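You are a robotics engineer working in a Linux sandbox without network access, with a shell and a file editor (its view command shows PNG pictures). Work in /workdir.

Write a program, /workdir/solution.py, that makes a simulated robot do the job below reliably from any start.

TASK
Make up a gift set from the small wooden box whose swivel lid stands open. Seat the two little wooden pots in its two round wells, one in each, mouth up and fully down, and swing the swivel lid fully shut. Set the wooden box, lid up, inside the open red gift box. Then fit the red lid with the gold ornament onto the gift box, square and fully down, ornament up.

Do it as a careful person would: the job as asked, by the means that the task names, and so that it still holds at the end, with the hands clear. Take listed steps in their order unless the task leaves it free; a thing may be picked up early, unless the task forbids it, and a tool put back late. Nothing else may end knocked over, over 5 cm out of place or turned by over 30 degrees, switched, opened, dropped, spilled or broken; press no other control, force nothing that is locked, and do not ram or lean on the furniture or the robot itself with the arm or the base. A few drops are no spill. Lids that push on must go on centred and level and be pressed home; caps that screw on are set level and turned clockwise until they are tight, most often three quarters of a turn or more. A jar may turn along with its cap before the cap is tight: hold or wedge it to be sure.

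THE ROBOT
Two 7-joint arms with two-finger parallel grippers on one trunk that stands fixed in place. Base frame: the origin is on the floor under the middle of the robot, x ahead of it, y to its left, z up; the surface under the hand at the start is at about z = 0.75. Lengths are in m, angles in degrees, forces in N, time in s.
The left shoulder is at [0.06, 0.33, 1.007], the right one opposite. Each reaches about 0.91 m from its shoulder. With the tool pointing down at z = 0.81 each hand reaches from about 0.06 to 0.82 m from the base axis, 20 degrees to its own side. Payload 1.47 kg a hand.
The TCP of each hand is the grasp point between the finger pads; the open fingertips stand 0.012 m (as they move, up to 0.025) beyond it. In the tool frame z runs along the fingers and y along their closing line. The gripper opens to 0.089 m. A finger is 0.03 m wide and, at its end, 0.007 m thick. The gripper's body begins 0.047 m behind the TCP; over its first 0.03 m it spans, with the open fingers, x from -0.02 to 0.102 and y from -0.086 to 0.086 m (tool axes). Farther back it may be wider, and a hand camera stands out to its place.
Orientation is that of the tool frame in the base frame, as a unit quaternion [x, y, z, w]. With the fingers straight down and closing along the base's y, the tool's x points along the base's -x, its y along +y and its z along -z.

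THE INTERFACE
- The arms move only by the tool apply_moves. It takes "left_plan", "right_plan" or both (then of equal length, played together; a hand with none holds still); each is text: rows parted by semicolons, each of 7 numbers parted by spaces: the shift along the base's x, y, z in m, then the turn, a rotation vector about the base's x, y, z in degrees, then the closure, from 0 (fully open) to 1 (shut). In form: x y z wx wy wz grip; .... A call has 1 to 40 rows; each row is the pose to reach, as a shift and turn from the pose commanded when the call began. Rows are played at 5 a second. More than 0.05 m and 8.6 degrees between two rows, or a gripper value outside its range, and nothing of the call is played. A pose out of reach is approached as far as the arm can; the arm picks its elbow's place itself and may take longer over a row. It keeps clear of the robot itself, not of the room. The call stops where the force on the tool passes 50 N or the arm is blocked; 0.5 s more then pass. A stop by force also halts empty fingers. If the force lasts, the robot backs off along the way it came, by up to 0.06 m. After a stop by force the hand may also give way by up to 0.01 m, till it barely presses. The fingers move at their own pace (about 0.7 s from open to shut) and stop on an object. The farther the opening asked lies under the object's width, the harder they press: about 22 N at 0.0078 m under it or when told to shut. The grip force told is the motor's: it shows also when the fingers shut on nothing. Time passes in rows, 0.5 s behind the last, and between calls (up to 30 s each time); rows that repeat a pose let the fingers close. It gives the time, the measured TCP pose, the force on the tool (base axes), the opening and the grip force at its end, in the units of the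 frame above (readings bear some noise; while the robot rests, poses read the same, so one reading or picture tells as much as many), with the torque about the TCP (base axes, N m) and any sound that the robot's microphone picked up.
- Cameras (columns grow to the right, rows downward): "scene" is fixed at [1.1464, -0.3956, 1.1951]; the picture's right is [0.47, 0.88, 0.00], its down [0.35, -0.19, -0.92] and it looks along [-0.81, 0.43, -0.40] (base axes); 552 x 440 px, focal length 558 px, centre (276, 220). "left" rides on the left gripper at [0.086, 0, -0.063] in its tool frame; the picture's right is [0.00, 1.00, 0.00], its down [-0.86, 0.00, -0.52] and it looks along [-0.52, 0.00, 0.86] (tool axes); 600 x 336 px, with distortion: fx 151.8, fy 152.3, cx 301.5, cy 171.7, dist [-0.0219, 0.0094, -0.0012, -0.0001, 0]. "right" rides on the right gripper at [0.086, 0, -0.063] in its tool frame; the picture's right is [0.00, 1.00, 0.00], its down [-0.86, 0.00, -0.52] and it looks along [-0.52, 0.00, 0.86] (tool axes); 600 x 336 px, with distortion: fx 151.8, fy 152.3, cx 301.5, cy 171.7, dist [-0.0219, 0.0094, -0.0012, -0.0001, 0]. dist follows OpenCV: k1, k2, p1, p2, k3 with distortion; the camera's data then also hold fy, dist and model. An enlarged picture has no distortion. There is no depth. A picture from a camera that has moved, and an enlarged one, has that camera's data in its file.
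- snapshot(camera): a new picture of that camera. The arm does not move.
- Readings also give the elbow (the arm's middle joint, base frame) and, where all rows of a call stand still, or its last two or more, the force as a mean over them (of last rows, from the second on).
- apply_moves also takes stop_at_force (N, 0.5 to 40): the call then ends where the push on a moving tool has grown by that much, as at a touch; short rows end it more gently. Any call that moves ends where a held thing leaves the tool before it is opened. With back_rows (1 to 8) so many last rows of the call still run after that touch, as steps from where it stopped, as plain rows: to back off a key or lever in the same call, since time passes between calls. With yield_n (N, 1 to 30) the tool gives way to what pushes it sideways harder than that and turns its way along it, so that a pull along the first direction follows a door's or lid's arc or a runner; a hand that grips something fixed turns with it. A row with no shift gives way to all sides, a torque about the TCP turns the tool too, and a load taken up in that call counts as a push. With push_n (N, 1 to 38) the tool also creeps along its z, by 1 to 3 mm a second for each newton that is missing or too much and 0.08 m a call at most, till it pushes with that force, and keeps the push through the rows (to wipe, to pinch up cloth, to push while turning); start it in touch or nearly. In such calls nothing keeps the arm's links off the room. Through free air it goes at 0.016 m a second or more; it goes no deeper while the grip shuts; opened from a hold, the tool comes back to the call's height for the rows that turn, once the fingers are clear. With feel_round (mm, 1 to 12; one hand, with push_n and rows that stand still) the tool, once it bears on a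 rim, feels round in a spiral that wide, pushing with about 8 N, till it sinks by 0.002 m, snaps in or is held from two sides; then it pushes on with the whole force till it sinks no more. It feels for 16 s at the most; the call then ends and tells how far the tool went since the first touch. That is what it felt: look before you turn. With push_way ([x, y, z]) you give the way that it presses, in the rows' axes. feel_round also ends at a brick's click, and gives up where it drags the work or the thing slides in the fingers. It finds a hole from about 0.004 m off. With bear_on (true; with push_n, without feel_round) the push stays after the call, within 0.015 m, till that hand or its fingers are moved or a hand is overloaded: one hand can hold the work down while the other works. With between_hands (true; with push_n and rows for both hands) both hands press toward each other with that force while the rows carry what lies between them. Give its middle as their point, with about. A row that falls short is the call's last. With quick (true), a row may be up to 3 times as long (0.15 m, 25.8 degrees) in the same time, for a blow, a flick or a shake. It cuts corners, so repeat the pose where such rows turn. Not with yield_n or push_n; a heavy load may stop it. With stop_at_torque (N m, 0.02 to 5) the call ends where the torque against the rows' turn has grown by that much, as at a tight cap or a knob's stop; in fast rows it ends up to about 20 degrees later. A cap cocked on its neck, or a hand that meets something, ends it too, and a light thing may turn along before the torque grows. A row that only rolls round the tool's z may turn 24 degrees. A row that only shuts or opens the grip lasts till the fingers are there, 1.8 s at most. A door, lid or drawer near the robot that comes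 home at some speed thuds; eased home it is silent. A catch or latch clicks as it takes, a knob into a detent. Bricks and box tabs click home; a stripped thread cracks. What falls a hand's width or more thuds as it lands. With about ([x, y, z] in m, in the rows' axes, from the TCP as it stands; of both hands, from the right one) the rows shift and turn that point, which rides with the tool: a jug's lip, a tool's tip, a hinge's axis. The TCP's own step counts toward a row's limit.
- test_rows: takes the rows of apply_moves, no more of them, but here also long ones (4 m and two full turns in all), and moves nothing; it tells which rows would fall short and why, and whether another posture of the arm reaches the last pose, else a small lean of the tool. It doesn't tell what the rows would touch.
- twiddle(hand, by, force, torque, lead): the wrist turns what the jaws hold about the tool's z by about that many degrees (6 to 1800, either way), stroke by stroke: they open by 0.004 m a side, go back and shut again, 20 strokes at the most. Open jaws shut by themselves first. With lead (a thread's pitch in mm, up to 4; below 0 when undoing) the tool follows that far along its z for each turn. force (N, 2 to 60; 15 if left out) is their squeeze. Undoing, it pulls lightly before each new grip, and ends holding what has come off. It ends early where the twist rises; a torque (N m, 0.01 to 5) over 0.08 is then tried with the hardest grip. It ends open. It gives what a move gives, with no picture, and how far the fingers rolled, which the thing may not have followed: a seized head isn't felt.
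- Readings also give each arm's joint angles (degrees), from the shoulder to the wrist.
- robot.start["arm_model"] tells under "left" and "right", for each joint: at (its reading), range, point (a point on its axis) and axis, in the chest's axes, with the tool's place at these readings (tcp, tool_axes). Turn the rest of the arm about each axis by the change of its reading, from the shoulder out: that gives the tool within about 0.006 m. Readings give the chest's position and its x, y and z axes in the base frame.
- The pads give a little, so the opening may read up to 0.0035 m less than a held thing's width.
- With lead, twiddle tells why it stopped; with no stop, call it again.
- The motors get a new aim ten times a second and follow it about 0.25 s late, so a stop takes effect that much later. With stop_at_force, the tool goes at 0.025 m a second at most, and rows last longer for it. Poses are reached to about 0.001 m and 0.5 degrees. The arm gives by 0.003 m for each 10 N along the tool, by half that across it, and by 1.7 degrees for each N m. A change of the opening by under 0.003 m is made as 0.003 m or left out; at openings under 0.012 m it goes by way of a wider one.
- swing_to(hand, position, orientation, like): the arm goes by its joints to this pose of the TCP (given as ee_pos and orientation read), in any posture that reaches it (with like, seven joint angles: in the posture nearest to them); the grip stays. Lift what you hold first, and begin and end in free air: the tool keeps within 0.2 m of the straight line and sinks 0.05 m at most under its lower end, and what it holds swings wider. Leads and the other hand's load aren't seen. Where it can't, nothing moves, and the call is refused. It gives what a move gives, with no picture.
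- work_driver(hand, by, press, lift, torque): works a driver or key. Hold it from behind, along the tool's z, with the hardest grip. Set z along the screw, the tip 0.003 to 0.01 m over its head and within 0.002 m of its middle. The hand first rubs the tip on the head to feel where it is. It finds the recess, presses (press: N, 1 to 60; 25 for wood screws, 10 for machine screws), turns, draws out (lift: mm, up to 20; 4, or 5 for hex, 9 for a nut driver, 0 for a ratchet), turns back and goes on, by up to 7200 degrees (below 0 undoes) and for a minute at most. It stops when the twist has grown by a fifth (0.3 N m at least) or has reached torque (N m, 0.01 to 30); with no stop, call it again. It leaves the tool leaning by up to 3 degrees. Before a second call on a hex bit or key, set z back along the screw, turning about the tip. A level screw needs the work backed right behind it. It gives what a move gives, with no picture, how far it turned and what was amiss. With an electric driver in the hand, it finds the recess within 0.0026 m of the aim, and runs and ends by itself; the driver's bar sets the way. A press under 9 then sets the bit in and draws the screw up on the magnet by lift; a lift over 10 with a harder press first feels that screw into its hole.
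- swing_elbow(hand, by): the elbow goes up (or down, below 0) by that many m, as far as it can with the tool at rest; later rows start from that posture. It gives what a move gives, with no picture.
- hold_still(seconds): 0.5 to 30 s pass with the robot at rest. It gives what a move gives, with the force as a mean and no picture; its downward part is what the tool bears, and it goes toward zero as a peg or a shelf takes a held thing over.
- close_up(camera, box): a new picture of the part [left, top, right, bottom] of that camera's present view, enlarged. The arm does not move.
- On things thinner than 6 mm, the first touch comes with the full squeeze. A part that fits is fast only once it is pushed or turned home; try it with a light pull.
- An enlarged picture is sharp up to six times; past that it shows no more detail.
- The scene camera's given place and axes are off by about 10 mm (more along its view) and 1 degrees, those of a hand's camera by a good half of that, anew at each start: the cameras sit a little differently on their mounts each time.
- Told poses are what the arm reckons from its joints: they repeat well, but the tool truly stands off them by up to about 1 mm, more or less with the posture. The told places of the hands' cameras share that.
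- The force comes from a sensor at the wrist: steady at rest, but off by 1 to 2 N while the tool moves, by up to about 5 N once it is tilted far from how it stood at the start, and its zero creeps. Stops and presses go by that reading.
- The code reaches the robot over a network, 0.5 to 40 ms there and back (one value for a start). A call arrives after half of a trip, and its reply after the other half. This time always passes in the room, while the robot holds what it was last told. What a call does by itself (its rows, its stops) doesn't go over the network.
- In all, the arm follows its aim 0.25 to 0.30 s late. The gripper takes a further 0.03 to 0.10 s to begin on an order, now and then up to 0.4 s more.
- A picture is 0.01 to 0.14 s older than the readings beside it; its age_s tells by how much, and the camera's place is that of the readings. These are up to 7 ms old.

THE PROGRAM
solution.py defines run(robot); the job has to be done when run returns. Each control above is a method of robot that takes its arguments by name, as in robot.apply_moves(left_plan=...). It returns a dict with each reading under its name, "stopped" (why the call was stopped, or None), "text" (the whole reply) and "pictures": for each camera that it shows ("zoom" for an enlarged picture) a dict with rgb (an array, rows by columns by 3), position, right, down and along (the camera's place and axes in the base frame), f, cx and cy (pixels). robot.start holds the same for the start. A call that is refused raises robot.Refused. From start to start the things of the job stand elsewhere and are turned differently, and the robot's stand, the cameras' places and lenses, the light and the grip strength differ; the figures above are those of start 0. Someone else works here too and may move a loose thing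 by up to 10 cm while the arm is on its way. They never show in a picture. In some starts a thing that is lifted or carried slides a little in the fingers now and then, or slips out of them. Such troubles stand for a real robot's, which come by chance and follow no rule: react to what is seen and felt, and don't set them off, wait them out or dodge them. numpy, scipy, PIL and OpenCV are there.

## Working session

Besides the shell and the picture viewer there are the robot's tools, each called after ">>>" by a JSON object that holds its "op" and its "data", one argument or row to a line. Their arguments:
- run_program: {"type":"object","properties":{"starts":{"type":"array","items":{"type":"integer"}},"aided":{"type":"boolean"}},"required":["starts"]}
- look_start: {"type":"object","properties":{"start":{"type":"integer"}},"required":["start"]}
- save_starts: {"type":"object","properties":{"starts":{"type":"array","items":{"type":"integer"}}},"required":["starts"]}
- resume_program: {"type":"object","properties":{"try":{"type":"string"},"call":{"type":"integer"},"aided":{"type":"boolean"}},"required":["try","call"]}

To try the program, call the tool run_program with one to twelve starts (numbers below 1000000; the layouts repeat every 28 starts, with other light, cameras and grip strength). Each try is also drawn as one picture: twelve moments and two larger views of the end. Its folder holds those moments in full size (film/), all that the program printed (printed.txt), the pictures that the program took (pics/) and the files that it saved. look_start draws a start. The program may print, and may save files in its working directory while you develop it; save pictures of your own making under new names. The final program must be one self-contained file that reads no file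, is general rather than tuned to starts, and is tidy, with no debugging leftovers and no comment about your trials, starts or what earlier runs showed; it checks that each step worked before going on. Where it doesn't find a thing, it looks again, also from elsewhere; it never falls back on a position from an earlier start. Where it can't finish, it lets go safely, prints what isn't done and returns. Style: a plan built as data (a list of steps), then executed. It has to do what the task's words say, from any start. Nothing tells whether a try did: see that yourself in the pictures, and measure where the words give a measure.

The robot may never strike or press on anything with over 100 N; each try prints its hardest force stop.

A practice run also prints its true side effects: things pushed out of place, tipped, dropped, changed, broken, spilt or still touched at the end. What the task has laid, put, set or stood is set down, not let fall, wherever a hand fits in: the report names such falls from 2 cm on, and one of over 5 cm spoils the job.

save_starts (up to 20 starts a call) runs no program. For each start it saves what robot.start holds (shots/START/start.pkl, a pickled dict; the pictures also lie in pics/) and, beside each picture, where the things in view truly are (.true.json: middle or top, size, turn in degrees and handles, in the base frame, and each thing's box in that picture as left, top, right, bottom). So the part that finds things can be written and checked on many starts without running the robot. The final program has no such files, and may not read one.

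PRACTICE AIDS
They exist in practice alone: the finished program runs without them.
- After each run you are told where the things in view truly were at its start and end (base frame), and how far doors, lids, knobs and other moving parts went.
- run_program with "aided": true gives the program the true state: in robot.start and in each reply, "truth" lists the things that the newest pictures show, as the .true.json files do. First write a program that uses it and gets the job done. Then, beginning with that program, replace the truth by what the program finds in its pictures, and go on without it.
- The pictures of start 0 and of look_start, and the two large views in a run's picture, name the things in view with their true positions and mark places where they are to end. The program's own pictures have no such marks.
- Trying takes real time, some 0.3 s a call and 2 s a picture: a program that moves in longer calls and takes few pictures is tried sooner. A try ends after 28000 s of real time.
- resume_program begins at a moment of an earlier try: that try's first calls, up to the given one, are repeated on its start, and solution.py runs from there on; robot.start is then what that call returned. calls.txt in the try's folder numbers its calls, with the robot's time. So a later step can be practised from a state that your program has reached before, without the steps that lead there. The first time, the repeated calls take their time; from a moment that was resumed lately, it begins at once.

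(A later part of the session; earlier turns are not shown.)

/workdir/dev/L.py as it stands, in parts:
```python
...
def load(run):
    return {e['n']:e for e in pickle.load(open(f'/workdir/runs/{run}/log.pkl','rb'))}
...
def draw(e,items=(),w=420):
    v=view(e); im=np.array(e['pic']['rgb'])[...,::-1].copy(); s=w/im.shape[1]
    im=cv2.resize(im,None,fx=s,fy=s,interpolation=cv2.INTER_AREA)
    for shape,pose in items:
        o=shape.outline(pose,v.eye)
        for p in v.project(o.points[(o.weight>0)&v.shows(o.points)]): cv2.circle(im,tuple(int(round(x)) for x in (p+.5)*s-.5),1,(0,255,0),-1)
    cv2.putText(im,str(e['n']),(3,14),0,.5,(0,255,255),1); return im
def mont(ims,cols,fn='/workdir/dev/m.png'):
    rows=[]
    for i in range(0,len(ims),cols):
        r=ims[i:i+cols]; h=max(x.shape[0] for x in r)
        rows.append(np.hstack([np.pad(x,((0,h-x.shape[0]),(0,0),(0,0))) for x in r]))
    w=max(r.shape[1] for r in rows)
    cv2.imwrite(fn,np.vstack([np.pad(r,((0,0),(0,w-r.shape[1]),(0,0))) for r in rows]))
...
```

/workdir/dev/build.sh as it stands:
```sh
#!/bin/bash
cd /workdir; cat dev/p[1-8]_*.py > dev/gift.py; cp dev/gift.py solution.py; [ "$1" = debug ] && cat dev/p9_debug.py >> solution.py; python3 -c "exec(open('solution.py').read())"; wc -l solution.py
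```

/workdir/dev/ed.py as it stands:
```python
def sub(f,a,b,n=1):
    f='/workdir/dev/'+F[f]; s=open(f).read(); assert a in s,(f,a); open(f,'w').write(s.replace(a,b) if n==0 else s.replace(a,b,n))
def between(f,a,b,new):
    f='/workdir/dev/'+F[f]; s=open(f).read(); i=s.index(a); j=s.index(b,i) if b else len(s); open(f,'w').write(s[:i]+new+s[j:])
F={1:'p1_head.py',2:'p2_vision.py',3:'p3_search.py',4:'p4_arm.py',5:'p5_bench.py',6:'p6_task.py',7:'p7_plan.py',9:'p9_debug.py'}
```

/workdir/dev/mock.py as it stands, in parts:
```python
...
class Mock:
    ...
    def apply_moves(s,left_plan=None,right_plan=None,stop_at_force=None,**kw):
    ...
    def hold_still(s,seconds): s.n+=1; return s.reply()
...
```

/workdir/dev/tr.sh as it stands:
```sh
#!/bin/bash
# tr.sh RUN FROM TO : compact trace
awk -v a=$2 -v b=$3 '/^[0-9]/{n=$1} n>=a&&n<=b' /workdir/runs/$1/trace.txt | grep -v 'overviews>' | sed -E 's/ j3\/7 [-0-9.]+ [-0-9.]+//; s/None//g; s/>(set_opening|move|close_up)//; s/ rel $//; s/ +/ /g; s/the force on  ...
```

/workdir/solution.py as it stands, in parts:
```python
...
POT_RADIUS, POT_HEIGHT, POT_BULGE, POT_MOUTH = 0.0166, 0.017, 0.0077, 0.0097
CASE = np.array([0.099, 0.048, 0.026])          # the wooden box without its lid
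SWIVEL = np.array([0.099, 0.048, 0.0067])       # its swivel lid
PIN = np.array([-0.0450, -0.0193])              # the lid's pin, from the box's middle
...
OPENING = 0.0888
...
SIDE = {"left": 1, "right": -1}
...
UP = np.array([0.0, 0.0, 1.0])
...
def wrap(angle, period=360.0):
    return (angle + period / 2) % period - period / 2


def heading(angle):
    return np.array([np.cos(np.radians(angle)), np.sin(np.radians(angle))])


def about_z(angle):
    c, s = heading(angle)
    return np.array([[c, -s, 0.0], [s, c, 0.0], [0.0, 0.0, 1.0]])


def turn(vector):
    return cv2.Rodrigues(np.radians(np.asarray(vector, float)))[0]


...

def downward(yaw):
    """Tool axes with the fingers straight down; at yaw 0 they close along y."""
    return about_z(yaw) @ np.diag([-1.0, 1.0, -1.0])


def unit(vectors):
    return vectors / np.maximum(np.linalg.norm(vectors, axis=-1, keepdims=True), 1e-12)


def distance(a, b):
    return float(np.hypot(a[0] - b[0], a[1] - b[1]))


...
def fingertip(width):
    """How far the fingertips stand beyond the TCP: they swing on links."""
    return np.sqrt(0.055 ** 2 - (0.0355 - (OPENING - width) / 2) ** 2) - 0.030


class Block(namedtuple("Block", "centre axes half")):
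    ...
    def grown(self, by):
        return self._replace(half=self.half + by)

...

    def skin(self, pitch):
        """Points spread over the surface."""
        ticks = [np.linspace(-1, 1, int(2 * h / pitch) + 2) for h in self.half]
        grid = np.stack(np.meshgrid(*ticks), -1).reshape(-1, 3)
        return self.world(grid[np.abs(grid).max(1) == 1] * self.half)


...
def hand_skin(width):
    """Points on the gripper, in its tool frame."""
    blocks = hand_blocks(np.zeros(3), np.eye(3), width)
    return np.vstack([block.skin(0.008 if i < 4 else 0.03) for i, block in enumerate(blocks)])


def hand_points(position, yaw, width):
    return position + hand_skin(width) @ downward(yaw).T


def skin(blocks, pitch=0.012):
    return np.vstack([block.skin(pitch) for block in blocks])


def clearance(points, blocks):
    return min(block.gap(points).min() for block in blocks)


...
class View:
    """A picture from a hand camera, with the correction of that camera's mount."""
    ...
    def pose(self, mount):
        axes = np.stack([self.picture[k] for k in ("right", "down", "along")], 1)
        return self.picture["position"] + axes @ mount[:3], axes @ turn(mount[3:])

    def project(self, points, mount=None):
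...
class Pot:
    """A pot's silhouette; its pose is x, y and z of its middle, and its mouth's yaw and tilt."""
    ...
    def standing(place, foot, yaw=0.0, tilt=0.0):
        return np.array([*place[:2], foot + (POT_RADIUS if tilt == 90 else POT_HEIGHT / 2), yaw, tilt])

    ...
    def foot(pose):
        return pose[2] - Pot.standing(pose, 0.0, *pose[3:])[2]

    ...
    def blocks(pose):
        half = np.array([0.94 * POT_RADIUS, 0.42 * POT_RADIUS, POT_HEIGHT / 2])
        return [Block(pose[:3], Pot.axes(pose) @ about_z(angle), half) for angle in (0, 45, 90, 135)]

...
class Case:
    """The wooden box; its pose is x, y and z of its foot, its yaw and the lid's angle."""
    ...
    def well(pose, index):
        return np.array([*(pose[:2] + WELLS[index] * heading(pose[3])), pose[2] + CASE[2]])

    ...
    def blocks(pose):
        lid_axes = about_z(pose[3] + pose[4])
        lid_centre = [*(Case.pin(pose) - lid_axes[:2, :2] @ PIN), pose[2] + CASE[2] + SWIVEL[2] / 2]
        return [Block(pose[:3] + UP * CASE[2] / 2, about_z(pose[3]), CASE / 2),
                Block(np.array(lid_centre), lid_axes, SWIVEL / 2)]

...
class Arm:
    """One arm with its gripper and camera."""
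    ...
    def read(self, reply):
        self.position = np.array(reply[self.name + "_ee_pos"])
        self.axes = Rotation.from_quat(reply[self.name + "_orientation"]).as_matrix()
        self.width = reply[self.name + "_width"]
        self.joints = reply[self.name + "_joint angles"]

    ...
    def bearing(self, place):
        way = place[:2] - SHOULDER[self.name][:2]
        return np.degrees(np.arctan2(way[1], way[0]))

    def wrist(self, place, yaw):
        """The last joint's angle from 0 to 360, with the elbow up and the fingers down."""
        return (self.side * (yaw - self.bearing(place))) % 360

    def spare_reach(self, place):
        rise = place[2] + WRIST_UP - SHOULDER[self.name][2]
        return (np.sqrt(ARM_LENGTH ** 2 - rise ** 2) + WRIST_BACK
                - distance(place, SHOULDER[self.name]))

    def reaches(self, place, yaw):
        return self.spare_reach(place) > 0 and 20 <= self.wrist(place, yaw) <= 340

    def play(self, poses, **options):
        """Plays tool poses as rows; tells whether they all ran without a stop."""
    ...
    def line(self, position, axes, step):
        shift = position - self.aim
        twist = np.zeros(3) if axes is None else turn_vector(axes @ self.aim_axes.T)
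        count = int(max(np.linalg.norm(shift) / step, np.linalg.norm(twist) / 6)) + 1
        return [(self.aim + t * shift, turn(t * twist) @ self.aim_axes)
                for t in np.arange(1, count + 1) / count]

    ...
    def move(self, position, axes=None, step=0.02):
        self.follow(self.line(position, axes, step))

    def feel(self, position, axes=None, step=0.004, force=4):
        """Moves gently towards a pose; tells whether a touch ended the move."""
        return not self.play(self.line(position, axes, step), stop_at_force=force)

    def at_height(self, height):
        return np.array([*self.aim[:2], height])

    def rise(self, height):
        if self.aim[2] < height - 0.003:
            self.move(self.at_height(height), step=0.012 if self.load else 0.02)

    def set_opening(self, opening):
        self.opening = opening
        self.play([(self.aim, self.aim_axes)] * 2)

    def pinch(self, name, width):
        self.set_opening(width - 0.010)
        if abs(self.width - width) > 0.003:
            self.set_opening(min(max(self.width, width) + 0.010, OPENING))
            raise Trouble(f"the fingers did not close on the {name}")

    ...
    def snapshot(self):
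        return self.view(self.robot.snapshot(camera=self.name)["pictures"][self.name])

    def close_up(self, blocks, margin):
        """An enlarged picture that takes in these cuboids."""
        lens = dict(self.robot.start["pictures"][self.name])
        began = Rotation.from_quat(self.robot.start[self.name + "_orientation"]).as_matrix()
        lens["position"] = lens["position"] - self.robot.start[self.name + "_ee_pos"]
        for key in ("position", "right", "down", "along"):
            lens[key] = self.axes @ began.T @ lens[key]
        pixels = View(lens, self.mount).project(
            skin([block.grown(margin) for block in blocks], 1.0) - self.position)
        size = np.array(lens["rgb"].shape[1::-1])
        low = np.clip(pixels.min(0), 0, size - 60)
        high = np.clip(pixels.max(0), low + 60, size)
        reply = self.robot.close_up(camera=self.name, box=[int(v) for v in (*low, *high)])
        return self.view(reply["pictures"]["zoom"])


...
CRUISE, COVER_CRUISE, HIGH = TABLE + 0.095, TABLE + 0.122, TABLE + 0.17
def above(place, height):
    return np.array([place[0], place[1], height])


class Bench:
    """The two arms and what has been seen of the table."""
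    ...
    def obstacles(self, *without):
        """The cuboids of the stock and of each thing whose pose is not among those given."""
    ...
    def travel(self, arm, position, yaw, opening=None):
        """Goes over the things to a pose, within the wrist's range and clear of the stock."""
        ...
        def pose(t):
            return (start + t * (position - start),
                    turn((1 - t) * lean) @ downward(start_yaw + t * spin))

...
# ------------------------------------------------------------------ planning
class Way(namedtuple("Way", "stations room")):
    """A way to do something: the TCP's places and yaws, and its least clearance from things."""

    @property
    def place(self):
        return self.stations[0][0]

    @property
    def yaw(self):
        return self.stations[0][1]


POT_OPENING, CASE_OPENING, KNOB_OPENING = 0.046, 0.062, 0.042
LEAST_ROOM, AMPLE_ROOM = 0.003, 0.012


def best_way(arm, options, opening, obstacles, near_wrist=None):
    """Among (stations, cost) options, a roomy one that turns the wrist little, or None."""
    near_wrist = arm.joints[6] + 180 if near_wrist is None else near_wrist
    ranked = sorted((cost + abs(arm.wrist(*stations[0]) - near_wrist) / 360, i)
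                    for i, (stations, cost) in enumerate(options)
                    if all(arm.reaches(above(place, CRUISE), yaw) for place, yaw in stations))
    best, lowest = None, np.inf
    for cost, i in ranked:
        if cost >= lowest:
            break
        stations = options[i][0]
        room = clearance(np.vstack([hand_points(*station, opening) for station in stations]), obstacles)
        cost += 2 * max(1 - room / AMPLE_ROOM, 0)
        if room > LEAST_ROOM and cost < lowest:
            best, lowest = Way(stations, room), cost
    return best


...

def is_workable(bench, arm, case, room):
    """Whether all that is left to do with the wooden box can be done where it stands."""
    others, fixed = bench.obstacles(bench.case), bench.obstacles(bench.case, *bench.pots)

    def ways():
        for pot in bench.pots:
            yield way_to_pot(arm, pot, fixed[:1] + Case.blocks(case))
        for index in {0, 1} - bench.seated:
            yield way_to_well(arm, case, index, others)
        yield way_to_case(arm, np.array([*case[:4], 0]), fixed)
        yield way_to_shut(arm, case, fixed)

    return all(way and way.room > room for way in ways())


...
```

```bash
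cd /workdir; dev/tr.sh 018_start0 112 150 | grep -v put_aside | head -30; echo; dev/tr.sh 018_start3 26 37; echo; dev/tr.sh 018_start2 50 66 | sed 's/seat_pot>//'
```

```text
112 163.5 fit_cover>grip>pinch [0.6521, 0.2392, 0.815] yaw 44.5 w 0.0236
113 165.0 fit_cover>travel>rise [0.6521, 0.2395, 0.8722] yaw 44.5 w 0.0236
114 167.2 fit_cover>travel [0.6209, 0.0148, 0.883] yaw 90.0 w 0.0236
115 close_up fit_cover
 T red gift box lid (0.62, 0.015, 0.845) 90.0 0 rel [-0.3 0.8 38. ]
 fit Cover [0.6215 0.0144 0.8562] [90.3 -0.5 0.1] 1.00 103 d [-0. 0.2 -0.1] 
 fit Gift [ 0.6209 -0.0206 0.79 ] [89.9 0. 0. ] 1.00 33 d [ 0.5 -0.5 0. ] 
116 snapshot fit_cover>look>snapshot
 T red gift box lid (0.62, 0.015, 0.844) 90.0 0 rel [-0.3 0.8 39. ]
 T red gift box lid (0.62, 0.176, 0.777) 90.0 0 
134 199.1 fit_cover>approach>travel [0.6224, 0.1458, 0.8729] yaw 90.5 w 0.0423
135 close_up fit_cover>approach>look>look
 fit Cover [0.6216 0.1453 0.7883] [90.2 0. 0. ] 0.70 50 d [0.2 0. 0. ] 
136 202.8 fit_cover>descend>feel [0.6207, 0.1447, 0.815] yaw 89.8 w 0.0423
137 203.9 fit_cover>grip>pinch [0.6207, 0.1448, 0.815] yaw 89.8 w 0.0144
138 205.3 fit_cover>grip>pinch [0.6207, 0.1448, 0.8151] yaw 89.8 w 0.0344
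148 227.1 fit_cover>approach>travel [0.6211, 0.1479, 0.8715] yaw 90.0 w 0.0423
149 close_up fit_cover>approach>look>look
 fit Cover [0.6213 0.1457 0.7883] [90.2 0. 0. ] 0.71 51 d [-0.1 -0. 0. ] 
150 227.9 fit_cover>descend [0.6209, 0.1454, 0.8712] yaw 90.0 w 0.0423

26 40.5 seat_pot>pick_pot>approach>travel [0.5588, -0.2158, 0.8445] yaw -79.8 w 0.0459
27 close_up seat_pot>pick_pot>approach>look_at_pot
 fit Pot [ 0.5573 -0.2176 0.7585] [0. 0.] 1.00 48 d [-1.1 -1. 0. ] 
28 43.1 seat_pot>pick_pot>approach>travel [0.5578, -0.2169, 0.8453] yaw -9.9 w 0.0459
29 close_up seat_pot>pick_pot>approach>look_at_pot
 fit Pot [ 0.5583 -0.2171 0.7585] [0. 0.] 1.00 48 d [0.9 0.5 0. ] 
30 45.8 seat_pot>pick_pot>approach>travel [0.5582, -0.2164, 0.845] yaw -80.0 w 0.0459
31 close_up seat_pot>pick_pot>approach>look_at_pot
 fit Pot [ 0.5575 -0.2175 0.7585] [0. 0.] 1.00 48 d [-0.8 -0.5 0. ] 
32 48.4 seat_pot>pick_pot>approach>travel [0.5583, -0.2175, 0.8447] yaw -10.0 w 0.0459
33 close_up seat_pot>pick_pot>approach>look_at_pot
 fit Pot [ 0.5581 -0.2167 0.7585] [0. 0.] 1.00 48 d [0.7 0.9 0. ] 

50 76.4 approach>travel [0.6429, -0.1873, 0.8256] yaw -124.9 w 0.032
51 close_up approach>sight_pot_and_well
 T wooden pot (0.644, -0.187, 0.809) -19.0 3 rel [ 0.9 0.7 16.6]
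 fit WholePot [ 0.6473 -0.1821 0.8096] [0. 0.] 0.22 14 d [4.8 4.8 7.8] 
 fit WholePot [ 0.6496 -0.1784 0.8153] [0. 0.] 0.34 22 d [4.2 4.4 9.5] 
 fit WholePot [ 0.6492 -0.1784 0.8027] [0. 0.] 0.48 32 d [3.9 4.3 0.9] 
 fit Case [ 0.6301 -0.2062 0.75 ] [ 55.3 121. ] 0.76 60 d [ 0.3 -0. 0. ] 
52 77.9 feel [0.6439, -0.1874, 0.8089] yaw -124.9 w 0.032
53 close_up sight_pot_and_well
 T wooden pot (0.645, -0.188, 0.792) -19.0 3 rel [ 0.2 1.3 16.9]
 fit WholePot [ 0.6436 -0.1873 0.7933] [0. 0.] 0.79 50 d [3.2 4.1 0.6] 
 fit WholePot [ 0.6519 -0.1758 0.7965] [0. 0.] 0.44 31 d [5.8 7.5 7.8] 
 fit Case [ 0.6298 -0.2065 0.75 ] [ 55.4 121. ] 0.59 55 d [-0.4 -0.3 0. ] 
54 79.8 sight_pot_and_well>rise [0.6437, -0.1875, 0.8715] yaw -124.8 w 0.032
55 close_up sight_pot_and_well>look_at_case>look
 T wooden pot (0.645, -0.188, 0.855) -19.0 3 rel [ 0.4 1.4 16.5]
 fit Case [ 0.6299 -0.2064 0.75 ] [ 54.9 120.6] 0.92 135 d [-0.2 -0.2 0. ] 
56 85.3 feel [0.6439, -0.1875, 0.8243] yaw -124.8 w 0.032
57 88.2 feel [0.6432, -0.1876, 0.8011] yaw -124.3 w 0.032
58 89.2 release [0.6433, -0.1877, 0.8021] yaw -124.3 w 0.0337
59 90.4 release [0.6433, -0.1877, 0.8021] yaw -124.3 w 0.0389
60 91.2 press_pot>rise [0.6429, -0.1875, 0.816] yaw -124.3 w 0.0389
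61 92.4 press_pot [0.6438, -0.188, 0.8166] yaw -124.3 w 0.0
62 94.5 press_pot>feel [0.6435, -0.1878, 0.8074] yaw -124.3 w 0.0 stopped in row 8 (right hand): FORCE
63 95.5 press_pot>rise [0.6431, -0.188, 0.8451] yaw -124.3 w 0.0
64 97.1 press_pot [0.6432, -0.188, 0.8451] yaw -124.3 w 0.0619
65 close_up press_pot>note_seated
 T wooden pot (0.639, -0.192, 0.768) -31.0 57 
 T swivel lid (0.575, -0.269, 0.78) 120.0
 fit Case [ 0.6296 -0.2062 0.75 ] [ 54.7 122. ] 0.84 195 d [-0.3 0.2 0. ] 
```

```bash
cd /workdir; cp runs/016_start5/solution.py solution.py; python3 - <<'EOF'
s=open('solution.py').read()
i=s.index('    for tip,h,seq in'); j=s.index('\n',i)
s=s[:i]+"    for tip,h,seq in ((.007,.017,(.04,)),(.008,.016,(.04,)),(.008,.016,(.06,)),(.009,.015,(.04,)),(.010,.014,(.04,)),(.011,.013,(.04,))):"+s[j:]
s=s.replace("q=arm.position.copy()\n","q=arm.position.copy(); w=arm.width\n").replace("out.append('(%.0f %.0f %d)'%(d[0],d[1],tilt))","out.append('(%.0f %.0f%s w%.1f)'%(d[0],d[1],' T%d'%tilt if tilt else '',w*1e3))").replace("            robot.hold_still(seconds=1)\n","").replace("arm.move(above((.53,-.279),p[2]+h),step=.008)","arm.play(arm.line(above((.53,-.279),p[2]+h),None,.008))")
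open('solution.py','w').write(s)
EOF
```

```text
(no output)
```

>>> {"op": "resume_program", "data": {
  "try": "014_start5",
  "call": 44,
  "aided": true
}}

```text
start 5: the program crashed; ended at 455 s after 376 calls; force stops 0; side effects: ready pot is still touched; picture: runs/019_start5/film.png
truly, at the start (base frame, m): wooden pot middle [0.53, -0.279, 0.758], turned 114.0 degrees; pin end well top [0.677, -0.206, 0.752], turned -74.0 degrees; wooden pot middle [0.619, -0.366, 0.758], turned -7.0 degrees; free end well top [0.689, -0.25, 0.752], turned -74.0 degrees; swivel lid middle [0.669, -0.145, 0.78], turned to 120.0 degrees (shut 0.0, open 135.0); filled wooden box middle [0.683, -0.228, 0.763], turned -74.0 degrees; red gift box top [0.62, 0.03, 0.753], turned 90.0 degrees; red gift box lid middle [0.666, 0.224, 0.777], turned -178.0 degrees; wrapped parcel middle [0.816, -0.288, 0.868], turned 93.0 degrees; red gift box middle [0.62, 0.03, 0.77], turned 90.0 degrees; wrapped parcel middle [0.815, -0.288, 0.834], turned 93.0 degrees; wrapped parcel middle [0.813, -0.288, 0.801], turned 92.0 degrees
truly, at the end (base frame, m): wooden pot middle [0.532, -0.277, 0.758], turned -68.0 degrees; pin end well top [0.647, -0.212, 0.752], turned -43.0 degrees; wooden pot middle [0.619, -0.366, 0.758], turned -7.0 degrees; free end well top [0.68, -0.244, 0.752], turned -43.0 degrees; swivel lid middle [0.609, -0.163, 0.78], turned to 120.0 degrees (shut 0.0, open 135.0); filled wooden box middle [0.663, -0.228, 0.763], turned -43.0 degrees; red gift box lid middle [0.666, 0.224, 0.777], turned -178.0 degrees; wrapped parcel middle [0.811, -0.288, 0.767], turned 93.0 degrees; wrapped parcel middle [0.813, -0.288, 0.801], turned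 92.0 degrees; wrapped parcel middle [0.815, -0.288, 0.834], turned 93.0 degrees; wrapped parcel middle [0.807, -0.184, 0.767], turned 92.0 degrees; wrapped parcel middle [0.809, -0.183, 0.801], turned 91.0 degrees; wrapped parcel middle [0.816, -0.288, 0.868], turned 93.0 degrees; wrapped parcel middle [0.809, -0.184, 0.834], turned 92.0 degrees; red gift box middle [0.62, 0.03, 0.77], turned 90.0 degrees; wrapped parcel middle [0.805, -0.08, 0.801], turned 92.0 degrees
truly, parts that move: swivel lid turns from 0 (shut) to 135 (open) degrees: 120 at the start, 120 to 120 on the way, 120 at the end
0.007 0.017 (0.04,) (15 1 w32.7) (2 2 w32.1) (-1 -2 w32.7) (-3 -5 w32.7) (-2 -4 w32.7) (-0 0 w32.7) (0 0 w32.1) (3 -7 w32.7) (5 -9 w32.7)
0.008 0.016 (0.04,) (1 10 w32.4) (-0 0 w32.4) (-0 -4 w32.1) (-0 -2 w32.1) (-0 -1 w32.1) (-1 2 w32.1) (1 -2 w32.1) (-1 -3 w32.4) (0 -1 w32.1)
0.008 0.016 (0.06,) (-1 -1 w32.1) (1 2 w32.4) (-0 -4 w32.7) (0 4 w32.7) (1 -0 w32.7) (-6 -2 w32.7) (-2 1 w32.1) (-2 -3 w32.4) (-1 -2 w32.4)
0.009 0.015 (0.04,) (-1 2 w32.1) (-0 -2 w32.4) (-0 -3 w32.4) (1 0 w32.7) (1 6 w32.7) (-0 -4 w32.7) (2 -9 w32.7) (1 4 w32.1) (-0 0 w32.1)
0.01 0.014 (0.04,) (-3 -3 w32.1) (0 4 w32.7) (-1 5 w32.7) (0 0 w32.7) (-1 5 w32.1) (1 4 w21.6) (2 8 w32.7) (0 -0 w32.7) (-0 -1 w32.7)
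Traceback (most recent call last):
  File "solution.py", line 997, in run
    arm.move(above(p,.815),ax); arm.move(p,step=.01); arm.set_opening(.0228)
                                                      ~~~~~~~~~~~~~~~^^^^^^^
  File "solution.py", line 675, in set_opening
    self.play([(self.aim, self.aim_axes)] * 2)
    ~~~~~~~~~^^^^^^^^^^^^^^^^^^^^^^^^^^^^^^^^^
  File "solution.py", line 638, in play
    raise Trouble(f"the {self.name} hand fell short of its aim")
<run_path>.Trouble: the right hand fell short of its aim
```

```bash
cd /workdir; cat dev/p[1-5]_*.py > solution.py; cat >> solution.py <<'EOF'
def run(robot):
    arm=Arm(robot,'right'); arm.opening=0
    def T(tag):
        s=robot.snapshot(camera='scene'); r=robot.hold_still(seconds=0.5)
        print(tag,r['right_ee_pos'],r['right_force'],[(t['centre'],t['yaw'],t['tilt']) for t in s['truth'] if t['name'] in('wooden pot','filled wooden box') and t['centre'][0]<.8 and t['centre'][1]>-.22])
    T('start'); y=arm.yaw; xy=arm.aim.copy()
    for a in (0,30,60,30,0,-30,0):
        arm.play([(arm.aim,arm.aim_axes)]+arm.line(above(xy,arm.aim[2]),downward(y+a),.01),push_n=4) if 0 else None
        rows=[(0,0,0,0,0,(y+a-arm.yaw)*t,1) for t in np.linspace(0,1,5)]
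        arm.read(robot.apply_moves(right_plan='; '.join(' '.join('%.4f'%v for v in r) for r in rows),push_n=4)); arm.aim,arm.aim_axes=arm.position,arm.axes
        T(a)
    arm.rise(CRUISE); arm.set_opening(.06); robot.close_up(camera='right',box=[200,100,400,230]); T('end')
EOF
```

```text
(no output)
```

>>> {"op": "resume_program", "data": {
  "try": "018_start2",
  "call": 62,
  "aided": true
}}

```text
start 2: the program ran to its end; ended at 118 s after 28 calls; force stops 0; side effects: none; picture: runs/020_start2/film.png
truly, at the start (base frame, m): wooden pot middle [0.499, -0.38, 0.758], turned -105.0 degrees; pin end well top [0.618, -0.225, 0.752], turned 55.0 degrees; wooden pot middle [0.655, -0.33, 0.758], turned 6.0 degrees; free end well top [0.644, -0.188, 0.752], turned 55.0 degrees; swivel lid middle [0.574, -0.269, 0.78], turned to 120.0 degrees (shut 0.0, open 135.0); filled wooden box middle [0.631, -0.207, 0.763], turned 55.0 degrees; red gift box top [0.62, 0.03, 0.753], turned 90.0 degrees; red gift box lid middle [0.538, 0.288, 0.777], turned -174.0 degrees; red gift box middle [0.62, 0.03, 0.77], turned 90.0 degrees; wrapped parcel middle [0.806, -0.081, 0.834], turned 92.0 degrees; wrapped parcel middle [0.81, 0.035, 0.801], turned 91.0 degrees; wrapped parcel middle [0.806, -0.08, 0.801], turned 92.0 degrees; wrapped parcel middle [0.813, 0.142, 0.801], turned 89.0 degrees; wrapped parcel middle [0.81, 0.033, 0.767], turned 90.0 degrees; wrapped parcel middle [0.804, -0.079, 0.767], turned 93.0 degrees; wrapped parcel middle [0.811, 0.14, 0.767], turned 89.0 degrees
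truly, at the end (base frame, m): wooden pot middle [0.618, -0.225, 0.761], turned -92.0 degrees; pin end well top [0.618, -0.225, 0.752], turned 55.0 degrees; wooden pot middle [0.644, -0.186, 0.761], turned -44.0 degrees; free end well top [0.644, -0.188, 0.752], turned 55.0 degrees; swivel lid middle [0.575, -0.269, 0.78], turned to 120.0 degrees (shut 0.0, open 135.0); filled wooden box middle [0.631, -0.207, 0.763], turned 55.0 degrees; red gift box top [0.62, 0.03, 0.753], turned 90.0 degrees; red gift box lid middle [0.538, 0.288, 0.777], turned -174.0 degrees; wrapped parcel middle [0.81, -0.184, 0.834], turned 92.0 degrees; wrapped parcel middle [0.809, -0.183, 0.801], turned 91.0 degrees; wrapped parcel middle [0.807, -0.183, 0.767], turned 92.0 degrees; wrapped parcel middle [0.806, -0.081, 0.834], turned 92.0 degrees; wrapped parcel middle [0.815, -0.288, 0.834], turned 93.0 degrees; wrapped parcel middle [0.806, -0.08, 0.801], turned 92.0 degrees; wrapped parcel middle [0.816, -0.287, 0.868], turned 93.0 degrees; wrapped parcel middle [0.813, -0.288, 0.801], turned 92.0 degrees
truly, parts that move: swivel lid turns from 0 (shut) to 135 (open) degrees: 120 at the start, 120 to 120 on the way, 120 at the end; swivel lid turns from 0 (shut) to 135 (open) degrees: 120 at the start, 120 to 120 on the way, 120 at the end; swivel lid turns from 0 (shut) to 135 (open) degrees: 0 at the start, 0 to 0 on the way, 0 at the end
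start [0.6434, -0.1881, 0.8072] [0.0, 0.2, -0.3] [([0.639, -0.192, 0.768], -31.0, 57), ([0.631, -0.207, 0.763], 55.0, 0)]
0 [0.6436, -0.1882, 0.807] [-0.8, -0.3, 3.8] [([0.639, -0.192, 0.767], -31.0, 57), ([0.631, -0.207, 0.763], 55.0, 0)]
30 [0.6429, -0.1883, 0.8023] [0.2, 0.0, -0.2] [([0.646, -0.187, 0.761], -13.0, 0), ([0.631, -0.207, 0.763], 55.0, 0)]
60 [0.6432, -0.1878, 0.7929] [0.0, 0.3, -0.4] [([0.646, -0.186, 0.761], -13.0, 0), ([0.631, -0.207, 0.763], 55.0, 0)]
30 [0.645, -0.1879, 0.793] [-0.2, -0.5, 5.5] [([0.647, -0.187, 0.76], -30.0, 0), ([0.631, -0.207, 0.763], 55.0, 0)]
0 [0.6441, -0.1885, 0.793] [0.1, -0.2, 3.9] [([0.647, -0.187, 0.761], -53.0, 0), ([0.631, -0.207, 0.763], 55.0, 0)]
-30 [0.6445, -0.1885, 0.793] [-0.6, -1.3, 5.3] [([0.647, -0.187, 0.761], -74.0, 0), ([0.631, -0.207, 0.763], 55.0, 0)]
0 [0.6436, -0.187, 0.7929] [-1.1, 0.8, 4.5] [([0.645, -0.185, 0.761], -44.0, 0), ([0.631, -0.207, 0.763], 55.0, 0)]
end [0.6428, -0.1878, 0.8422] [0.1, 0.3, -0.2] [([0.644, -0.186, 0.761], -44.0, 0), ([0.631, -0.207, 0.763], 55.0, 0)]
```

```bash
cd /workdir/dev; python3 - <<'EOF'
from L import *
a,b=load('018_start0'),load('018_start2')
print([(n,e['st'][-2]) for n,e in a.items() if n>75])
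cov=np.array([0.6215,0.0144,0.8562,90.3,-.5,.1])
pk=[n for n,e in a.items() if 'pack_case' in e['st']]
mont([draw(a[115],[(Cover,cov),(Gift,a[115]['gift'])]),draw(a[135],[(Cover,a[135]['cover'])]),draw(b[53],[(Case,b[53]['case'])]),draw(a[pk[-2]]),draw(a[pk[-1]]),draw(a[131])],3)
EOF
```

```text
[(76, 'look'), (81, 'look'), (90, 'look'), (95, 'calibrate'), (97, 'calibrate'), (99, 'calibrate'), (101, 'calibrate'), (103, 'calibrate'), (106, 'overviews'), (108, 'overviews'), (110, 'look'), (115, 'fit_cover'), (116, 'look'), (127, 'overviews'), (129, 'overviews'), (131, 'overviews'), (133, 'overviews'), (135, 'look'), (141, 'overviews'), (143, 'overviews'), (145, 'overviews'), (147, 'overviews'), (149, 'look')]
```

View /workdir/dev/m.png

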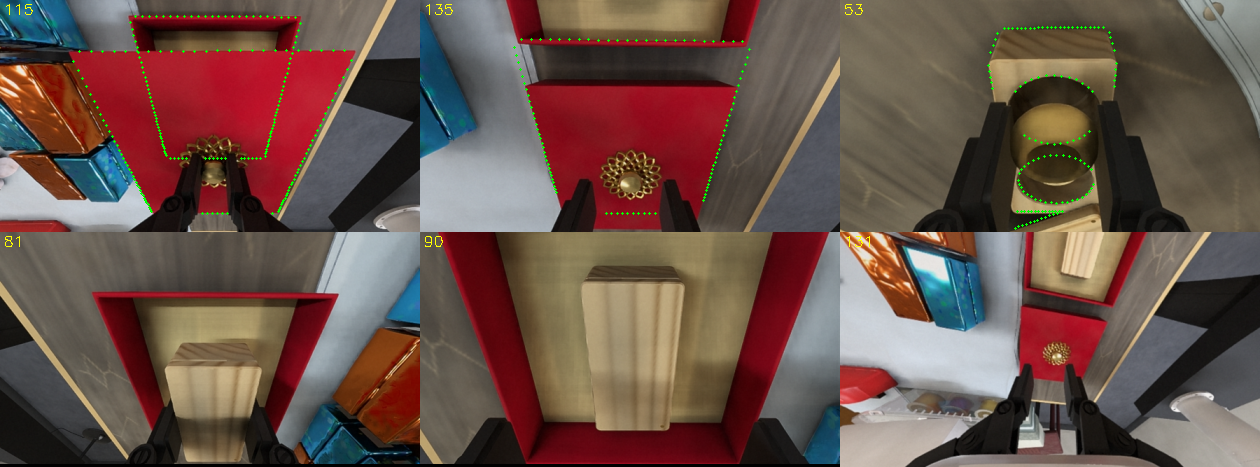

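```bash
cd /workdir; python3 - <<'EOF'
import sys; sys.path.insert(0,'dev')
from ed import *
between(1,'def downward','def unit','''def downward(yaw, lean=0.0):
    """Tool axes with the fingers down, closing along y at yaw 0; a lean raises the camera."""
    return about_z(yaw) @ turn([0, 180 + lean, 0])


''')
between(1,'def hand_points','def skin','')
between(5,'class Way(','POT_OPENING, CASE','''class Station(namedtuple("Station", "place yaw lean", defaults=(0.0,))):
    """A pose of the tool. A way to do something is a list of stations."""

    @property
    def axes(self):
        return downward(self.yaw, self.lean)


''')
between(5,'def best_way','def is_workable','''def best_way(arm, options, opening, obstacles, near_wrist=None, least_room=LEAST_ROOM):
    """Among (way, cost) options, a roomy way that turns the wrist little, or None."""
    near_wrist = arm.joints[6] + 180 if near_wrist is None else near_wrist
    ranked = sorted((cost + abs(arm.wrist(way[0].place, way[0].yaw) - near_wrist) / 360, i)
                    for i, (way, cost) in enumerate(options)
                    if all(arm.reaches(above(stop.place, CRUISE), stop.yaw) for stop in way))
    best, lowest = None, np.inf
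    for cost, i in ranked:
        if cost >= lowest:
            break
        way = options[i][0]
        room = clearance(np.vstack([stop.place + hand_skin(opening) @ stop.axes.T for stop in way]),
                         obstacles)
        cost += 2 * max(1 - room / AMPLE_ROOM, 0)
        if room > least_room and cost < lowest:
            best, lowest = way, cost
    return best


def way_over(arm, pose, obstacles):
    """A hover over a thing, lined up with it if that can be."""
    options = [([Station(above(pose, CRUISE), pose[3] + twist)], abs(wrap(twist, 180)) / 100)
               for twist in range(0, 360, 15)]
    return best_way(arm, options, OPENING, obstacles)


def pot_width(pot):
    """A pot is gripped across its belly, or by its flat faces if it stands on edge."""
    return POT_HEIGHT if pot[4] == 90 else 2 * POT_RADIUS


def way_to_pot(arm, pot, obstacles, near_wrist=None):
    """A grip just under a pot's middle, from where it can be lifted straight up."""
    if clearance(skin(Pot.blocks(pot)) + UP * 0.02, obstacles) < LEAST_ROOM:
        return None
    place = pot[:3] + UP * (fingertip(pot_width(pot)) - 0.0045)
    yaws = pot[3] + np.array([90, 270]) if pot[4] == 90 else range(0, 360, 10)
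    return best_way(arm, [([Station(place, yaw)], 0) for yaw in yaws], pot_width(pot) + GAPE,
                    obstacles, near_wrist)


def way_to_topple(arm, pot, obstacles, in_well=False):
    """A push with the shut fingers on the mouth's side of a pot that stands on edge."""
    height = Pot.foot(pot) + (0.025 if in_well else 0.022) + fingertip(0)
    places = [above(pot[:2] + offset * heading(pot[3]), height)
              for offset in (0.032, 0.013 if in_well else 0.0)]
    return best_way(arm, [([Station(place, pot[3] + half) for place in places], 0)
                          for half in (0, 180)], 0.0, obstacles, least_room=0.0)


def way_to_upend(arm, pot, obstacles):
    """A grip with the corners of the leaning fingers, and a quarter turn onto the pot's edge."""
    corner = np.array([-0.009, 0, fingertip(2 * POT_RADIUS) - 0.0035])
    options = [([Station(above(pot, Pot.foot(pot) + height) - downward(yaw, lean) @ corner, yaw, lean)
                 for height, lean in ((POT_HEIGHT / 2, 58), (0.03, 58), (0.03, 28), (0.03, -2),
                                      (0.03, -32), (POT_RADIUS, -32))], 0)
               for yaw in arm.bearing(pot) + np.arange(135, 226, 15)]
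    roomy = arm.spare_reach(above(pot, CRUISE)) > 0.14
    return best_way(arm, options, 2 * POT_RADIUS + GAPE, obstacles, 180) if roomy else None


def way_to_well(arm, case, index, obstacles):
    """The fingers just over the box's top on either side of a well."""
    place = Case.well(case, index) + UP * (0.001 + fingertip(2 * POT_RADIUS))
    options = [([Station(place, case[3] + twist)], abs(wrap(twist, 180)) / 300)
               for twist in range(0, 360, 10)]
    return best_way(arm, options, 0.040, obstacles + Case.blocks(case)[1:])


def way_to_case(arm, case, obstacles, near_wrist=None):
    """A grip across the wooden box, near its middle."""
    height = case[2] + 0.009 + fingertip(CASE[1])
    options = [([Station(above(case[:2] + along * heading(case[3]), height), case[3] + half)],
                30 * abs(along)) for along, half in product((0, -0.01, 0.01, 0.02), (0, 180))]
    lid = Case.blocks(case)[1:] if case[4] > 5 else []
    return best_way(arm, options, CASE[1] + GAPE, obstacles + lid, near_wrist)


def way_to_shut(arm, case, obstacles):
    """A grip across the swivel lid, just over the box's top, and its arc to past the stop."""
    angles = np.linspace(case[4], -5, int(abs(case[4]) / 7) + 3)
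    swept = [Case.blocks(np.array([*case[:4], angle]))[1] for angle in angles]
    if clearance(skin(swept), obstacles) < LEAST_ROOM:
        return None
    pin = above(Case.pin(case), case[2] + CASE[2] + 0.0018 + fingertip(SWIVEL[1]))
    options = [([Station(pin + about_z(yaw) @ (lever, -PIN[1], 0), yaw + half)
                 for yaw in case[3] + angles], 30 * abs(lever - 0.035))
               for lever, half in product((0.035, 0.025, 0.05), (0, 180))]
    return best_way(arm, options, SWIVEL[1] + GAPE, obstacles)


''')
sub(5,'POT_OPENING, CASE_OPENING, KNOB_OPENING = 0.046, 0.062, 0.042\n','GAPE = 0.014        # how much wider than a thing the fingers are on their way down to it\n')
between(4,'''        lens = dict(self.robot.start''','''        size = np.array(lens''','''        lens = self.robot.start["pictures"][self.name]
        began = Rotation.from_quat(self.robot.start[self.name + "_orientation"]).as_matrix()
        corners = (skin([block.grown(margin) for block in blocks], 1.0) - self.position) @ self.axes
        pixels = View(lens, self.mount).project(
            self.robot.start[self.name + "_ee_pos"] + corners @ began.T)
''')
EOF
cat > dev/harness.py <<'EOF'

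import pickle
LOG=[]
def boot(robot,hand,mount,opening=None):
    st=dict(robot.hold_still(seconds=.5)); st['pictures']={h:robot.snapshot(camera=h)['pictures'][h] for h in SIDE}
    class R:
        start=st; Refused=robot.Refused
        def __getattr__(s,n): return getattr(robot,n)
    b=Bench(R()); a=getattr(b,hand); a.mount=np.array(mount); a.calibrated=True
    if opening is not None: a.opening=opening
    return b,a
def true(robot,cam,name,near):
    return min((t for t in robot.snapshot(camera=cam)['truth'] if t['name']==name and 'centre' in t),key=lambda t:distance(t['centre'],near))
EOF
cat dev/p[1-5]_*.py dev/harness.py > solution.py; grep '^MOUNT' runs/016_start5/solution.py >> solution.py; cat >> solution.py <<'EOF'
def run(robot):
    b,arm=boot(robot,'right',MOUNT,.0232); b.back=.78; b.case=np.array([.663,-.228,.75,-43,120]); b.pots=[Pot.standing((.619,-.366),.75)]
    arm.move(above((.50,-.30),.82)); arm.feel(arm.at_height(.7785)); arm.set_opening(.05); arm.rise(CRUISE)
    def views(tag,yaw,tilt):
        t=true(robot,'right','wooden pot',arm.aim); pot=Pot.standing(t['centre'],.75,yaw,tilt); print(tag,t['centre'],t['yaw'],t['tilt'],'mouth yaw',round(yaw))
        for w in (300,60,180):
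            b.travel(arm,above(pot,CRUISE),arm.bearing(pot)-w,OPENING); v=arm.close_up(Pot.blocks(pot),.02)
            LOG.append(dict(n=len(LOG),pic=v.picture,mount=arm.mount,cal=True,pos=arm.position,axes=arm.axes,width=arm.width,pot=pot))
        return pot
    def upend(pot):
        way=way_to_upend(arm,pot,b.obstacles()); b.travel(arm,above(way[0].place,CRUISE),way[0].yaw,.047)
        arm.move(way[0].place+UP*.05,way[0].axes); print(arm.feel(way[0].place),arm.joints); arm.pinch('pot',.0332)
        for s in way[1:-1]: arm.move(s.place,s.axes,.01)
        print(arm.feel(way[-1].place-UP*.003,step=.002,force=3),np.round(arm.position-way[-1].place,4),arm.width,arm.joints)
        arm.set_opening(.036); arm.set_opening(.043); arm.rise(CRUISE); arm.move(arm.aim,downward(way[0].yaw)); return way[0].yaw
    def topple(pot):
        way=way_to_topple(arm,pot,b.obstacles()); b.travel(arm,above(way[0].place,CRUISE),way[0].yaw,0.); 
        print([arm.feel(s.place) for s in way]); arm.rise(CRUISE); arm.set_opening(OPENING)
    try:
        pot=views('up',0,0); y=upend(pot); pot=views('side',y+180,90)
        topple(pot+(0,0,0,180,0)); pot=views('down',0,180)
        y=upend(pot); pot=views('side',y,90); topple(pot); views('up',0,0)
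    finally: pickle.dump(LOG,open('log.pkl','wb'))
EOF
```

```text
(no output)
```

>>> {"op": "resume_program", "data": {
  "try": "014_start5",
  "call": 44,
  "aided": true
}}

```text
start 5: the program crashed; ended at 178 s after 57 calls; force stops 0; side effects: ready pot is still touched; picture: runs/021_start5/film.png
truly, at the start (base frame, m): wooden pot middle [0.53, -0.279, 0.758], turned 114.0 degrees; pin end well top [0.677, -0.206, 0.752], turned -74.0 degrees; wooden pot middle [0.619, -0.366, 0.758], turned -7.0 degrees; free end well top [0.689, -0.25, 0.752], turned -74.0 degrees; swivel lid middle [0.669, -0.145, 0.78], turned to 120.0 degrees (shut 0.0, open 135.0); filled wooden box middle [0.683, -0.228, 0.763], turned -74.0 degrees; red gift box top [0.62, 0.03, 0.753], turned 90.0 degrees; red gift box lid middle [0.666, 0.224, 0.777], turned -178.0 degrees; wrapped parcel middle [0.816, -0.288, 0.868], turned 93.0 degrees; red gift box middle [0.62, 0.03, 0.77], turned 90.0 degrees; wrapped parcel middle [0.815, -0.288, 0.834], turned 93.0 degrees; wrapped parcel middle [0.813, -0.288, 0.801], turned 92.0 degrees
truly, at the end (base frame, m): wooden pot middle [0.526, -0.297, 0.779], turned 79.0 degrees; pin end well top [0.647, -0.212, 0.752], turned -43.0 degrees; wooden pot middle [0.619, -0.366, 0.758], turned -7.0 degrees; free end well top [0.68, -0.244, 0.752], turned -43.0 degrees; swivel lid middle [0.609, -0.163, 0.78], turned to 120.0 degrees (shut 0.0, open 135.0); filled wooden box middle [0.663, -0.228, 0.763], turned -43.0 degrees; red gift box lid middle [0.666, 0.224, 0.777], turned -178.0 degrees; wrapped parcel middle [0.811, -0.288, 0.767], turned 93.0 degrees; wrapped parcel middle [0.813, -0.288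, 0.801], turned 92.0 degrees; wrapped parcel middle [0.815, -0.288, 0.834], turned 93.0 degrees; wrapped parcel middle [0.816, -0.288, 0.868], turned 93.0 degrees; wrapped parcel middle [0.807, -0.184, 0.767], turned 92.0 degrees; wrapped parcel middle [0.809, -0.183, 0.801], turned 91.0 degrees; wrapped parcel middle [0.809, -0.184, 0.834], turned 92.0 degrees; red gift box middle [0.62, 0.03, 0.77], turned 90.0 degrees; wrapped parcel middle [0.805, -0.08, 0.801], turned 92.0 degrees
truly, parts that move: swivel lid turns from 0 (shut) to 135 (open) degrees: 120 at the start, 120 to 120 on the way, 120 at the end
up [0.5, -0.3, 0.758] 114.0 0 mouth yaw 0
False [-3.9, 42.0, 7.2, 160.2, 0.2, -79.7, -5.3]
True [-0.0002 -0.0003 -0.0003] 0.0324 [16.4, 39.2, -15.3, 94.6, 8.5, 79.8, -6.4]
side [0.5, -0.299, 0.766] 93.0 90 mouth yaw 364
[False, False]
down [0.528, -0.297, 0.759] 78.0 180 mouth yaw 0
False [23.4, 14.4, -11.6, 149.4, -152.5, 42.0, 173.8]
Traceback (most recent call last):
  File "solution.py", line 1081, in run
    y=upend(pot); pot=views('side',y,90); topple(pot); views('up',0,0)
  File "solution.py", line 1072, in upend
    for s in way[1:-1]: arm.move(s.place,s.axes,.01)
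                        ~~~~~~~~^^^^^^^^^^^^^^^^^^^^
  File "solution.py", line 683, in move
    self.follow(self.line(position, axes, step))
    ~~~~~~~~~~~^^^^^^^^^^^^^^^^^^^^^^^^^^^^^^^^^
  File "solution.py", line 679, in follow
    if not self.play(poses):
           ~~~~~~~~~^^^^^^^
  File "solution.py", line 661, in play
    raise Trouble(f"the {self.name} hand fell short of its aim")
<run_path>.Trouble: the right hand fell short of its aim
```

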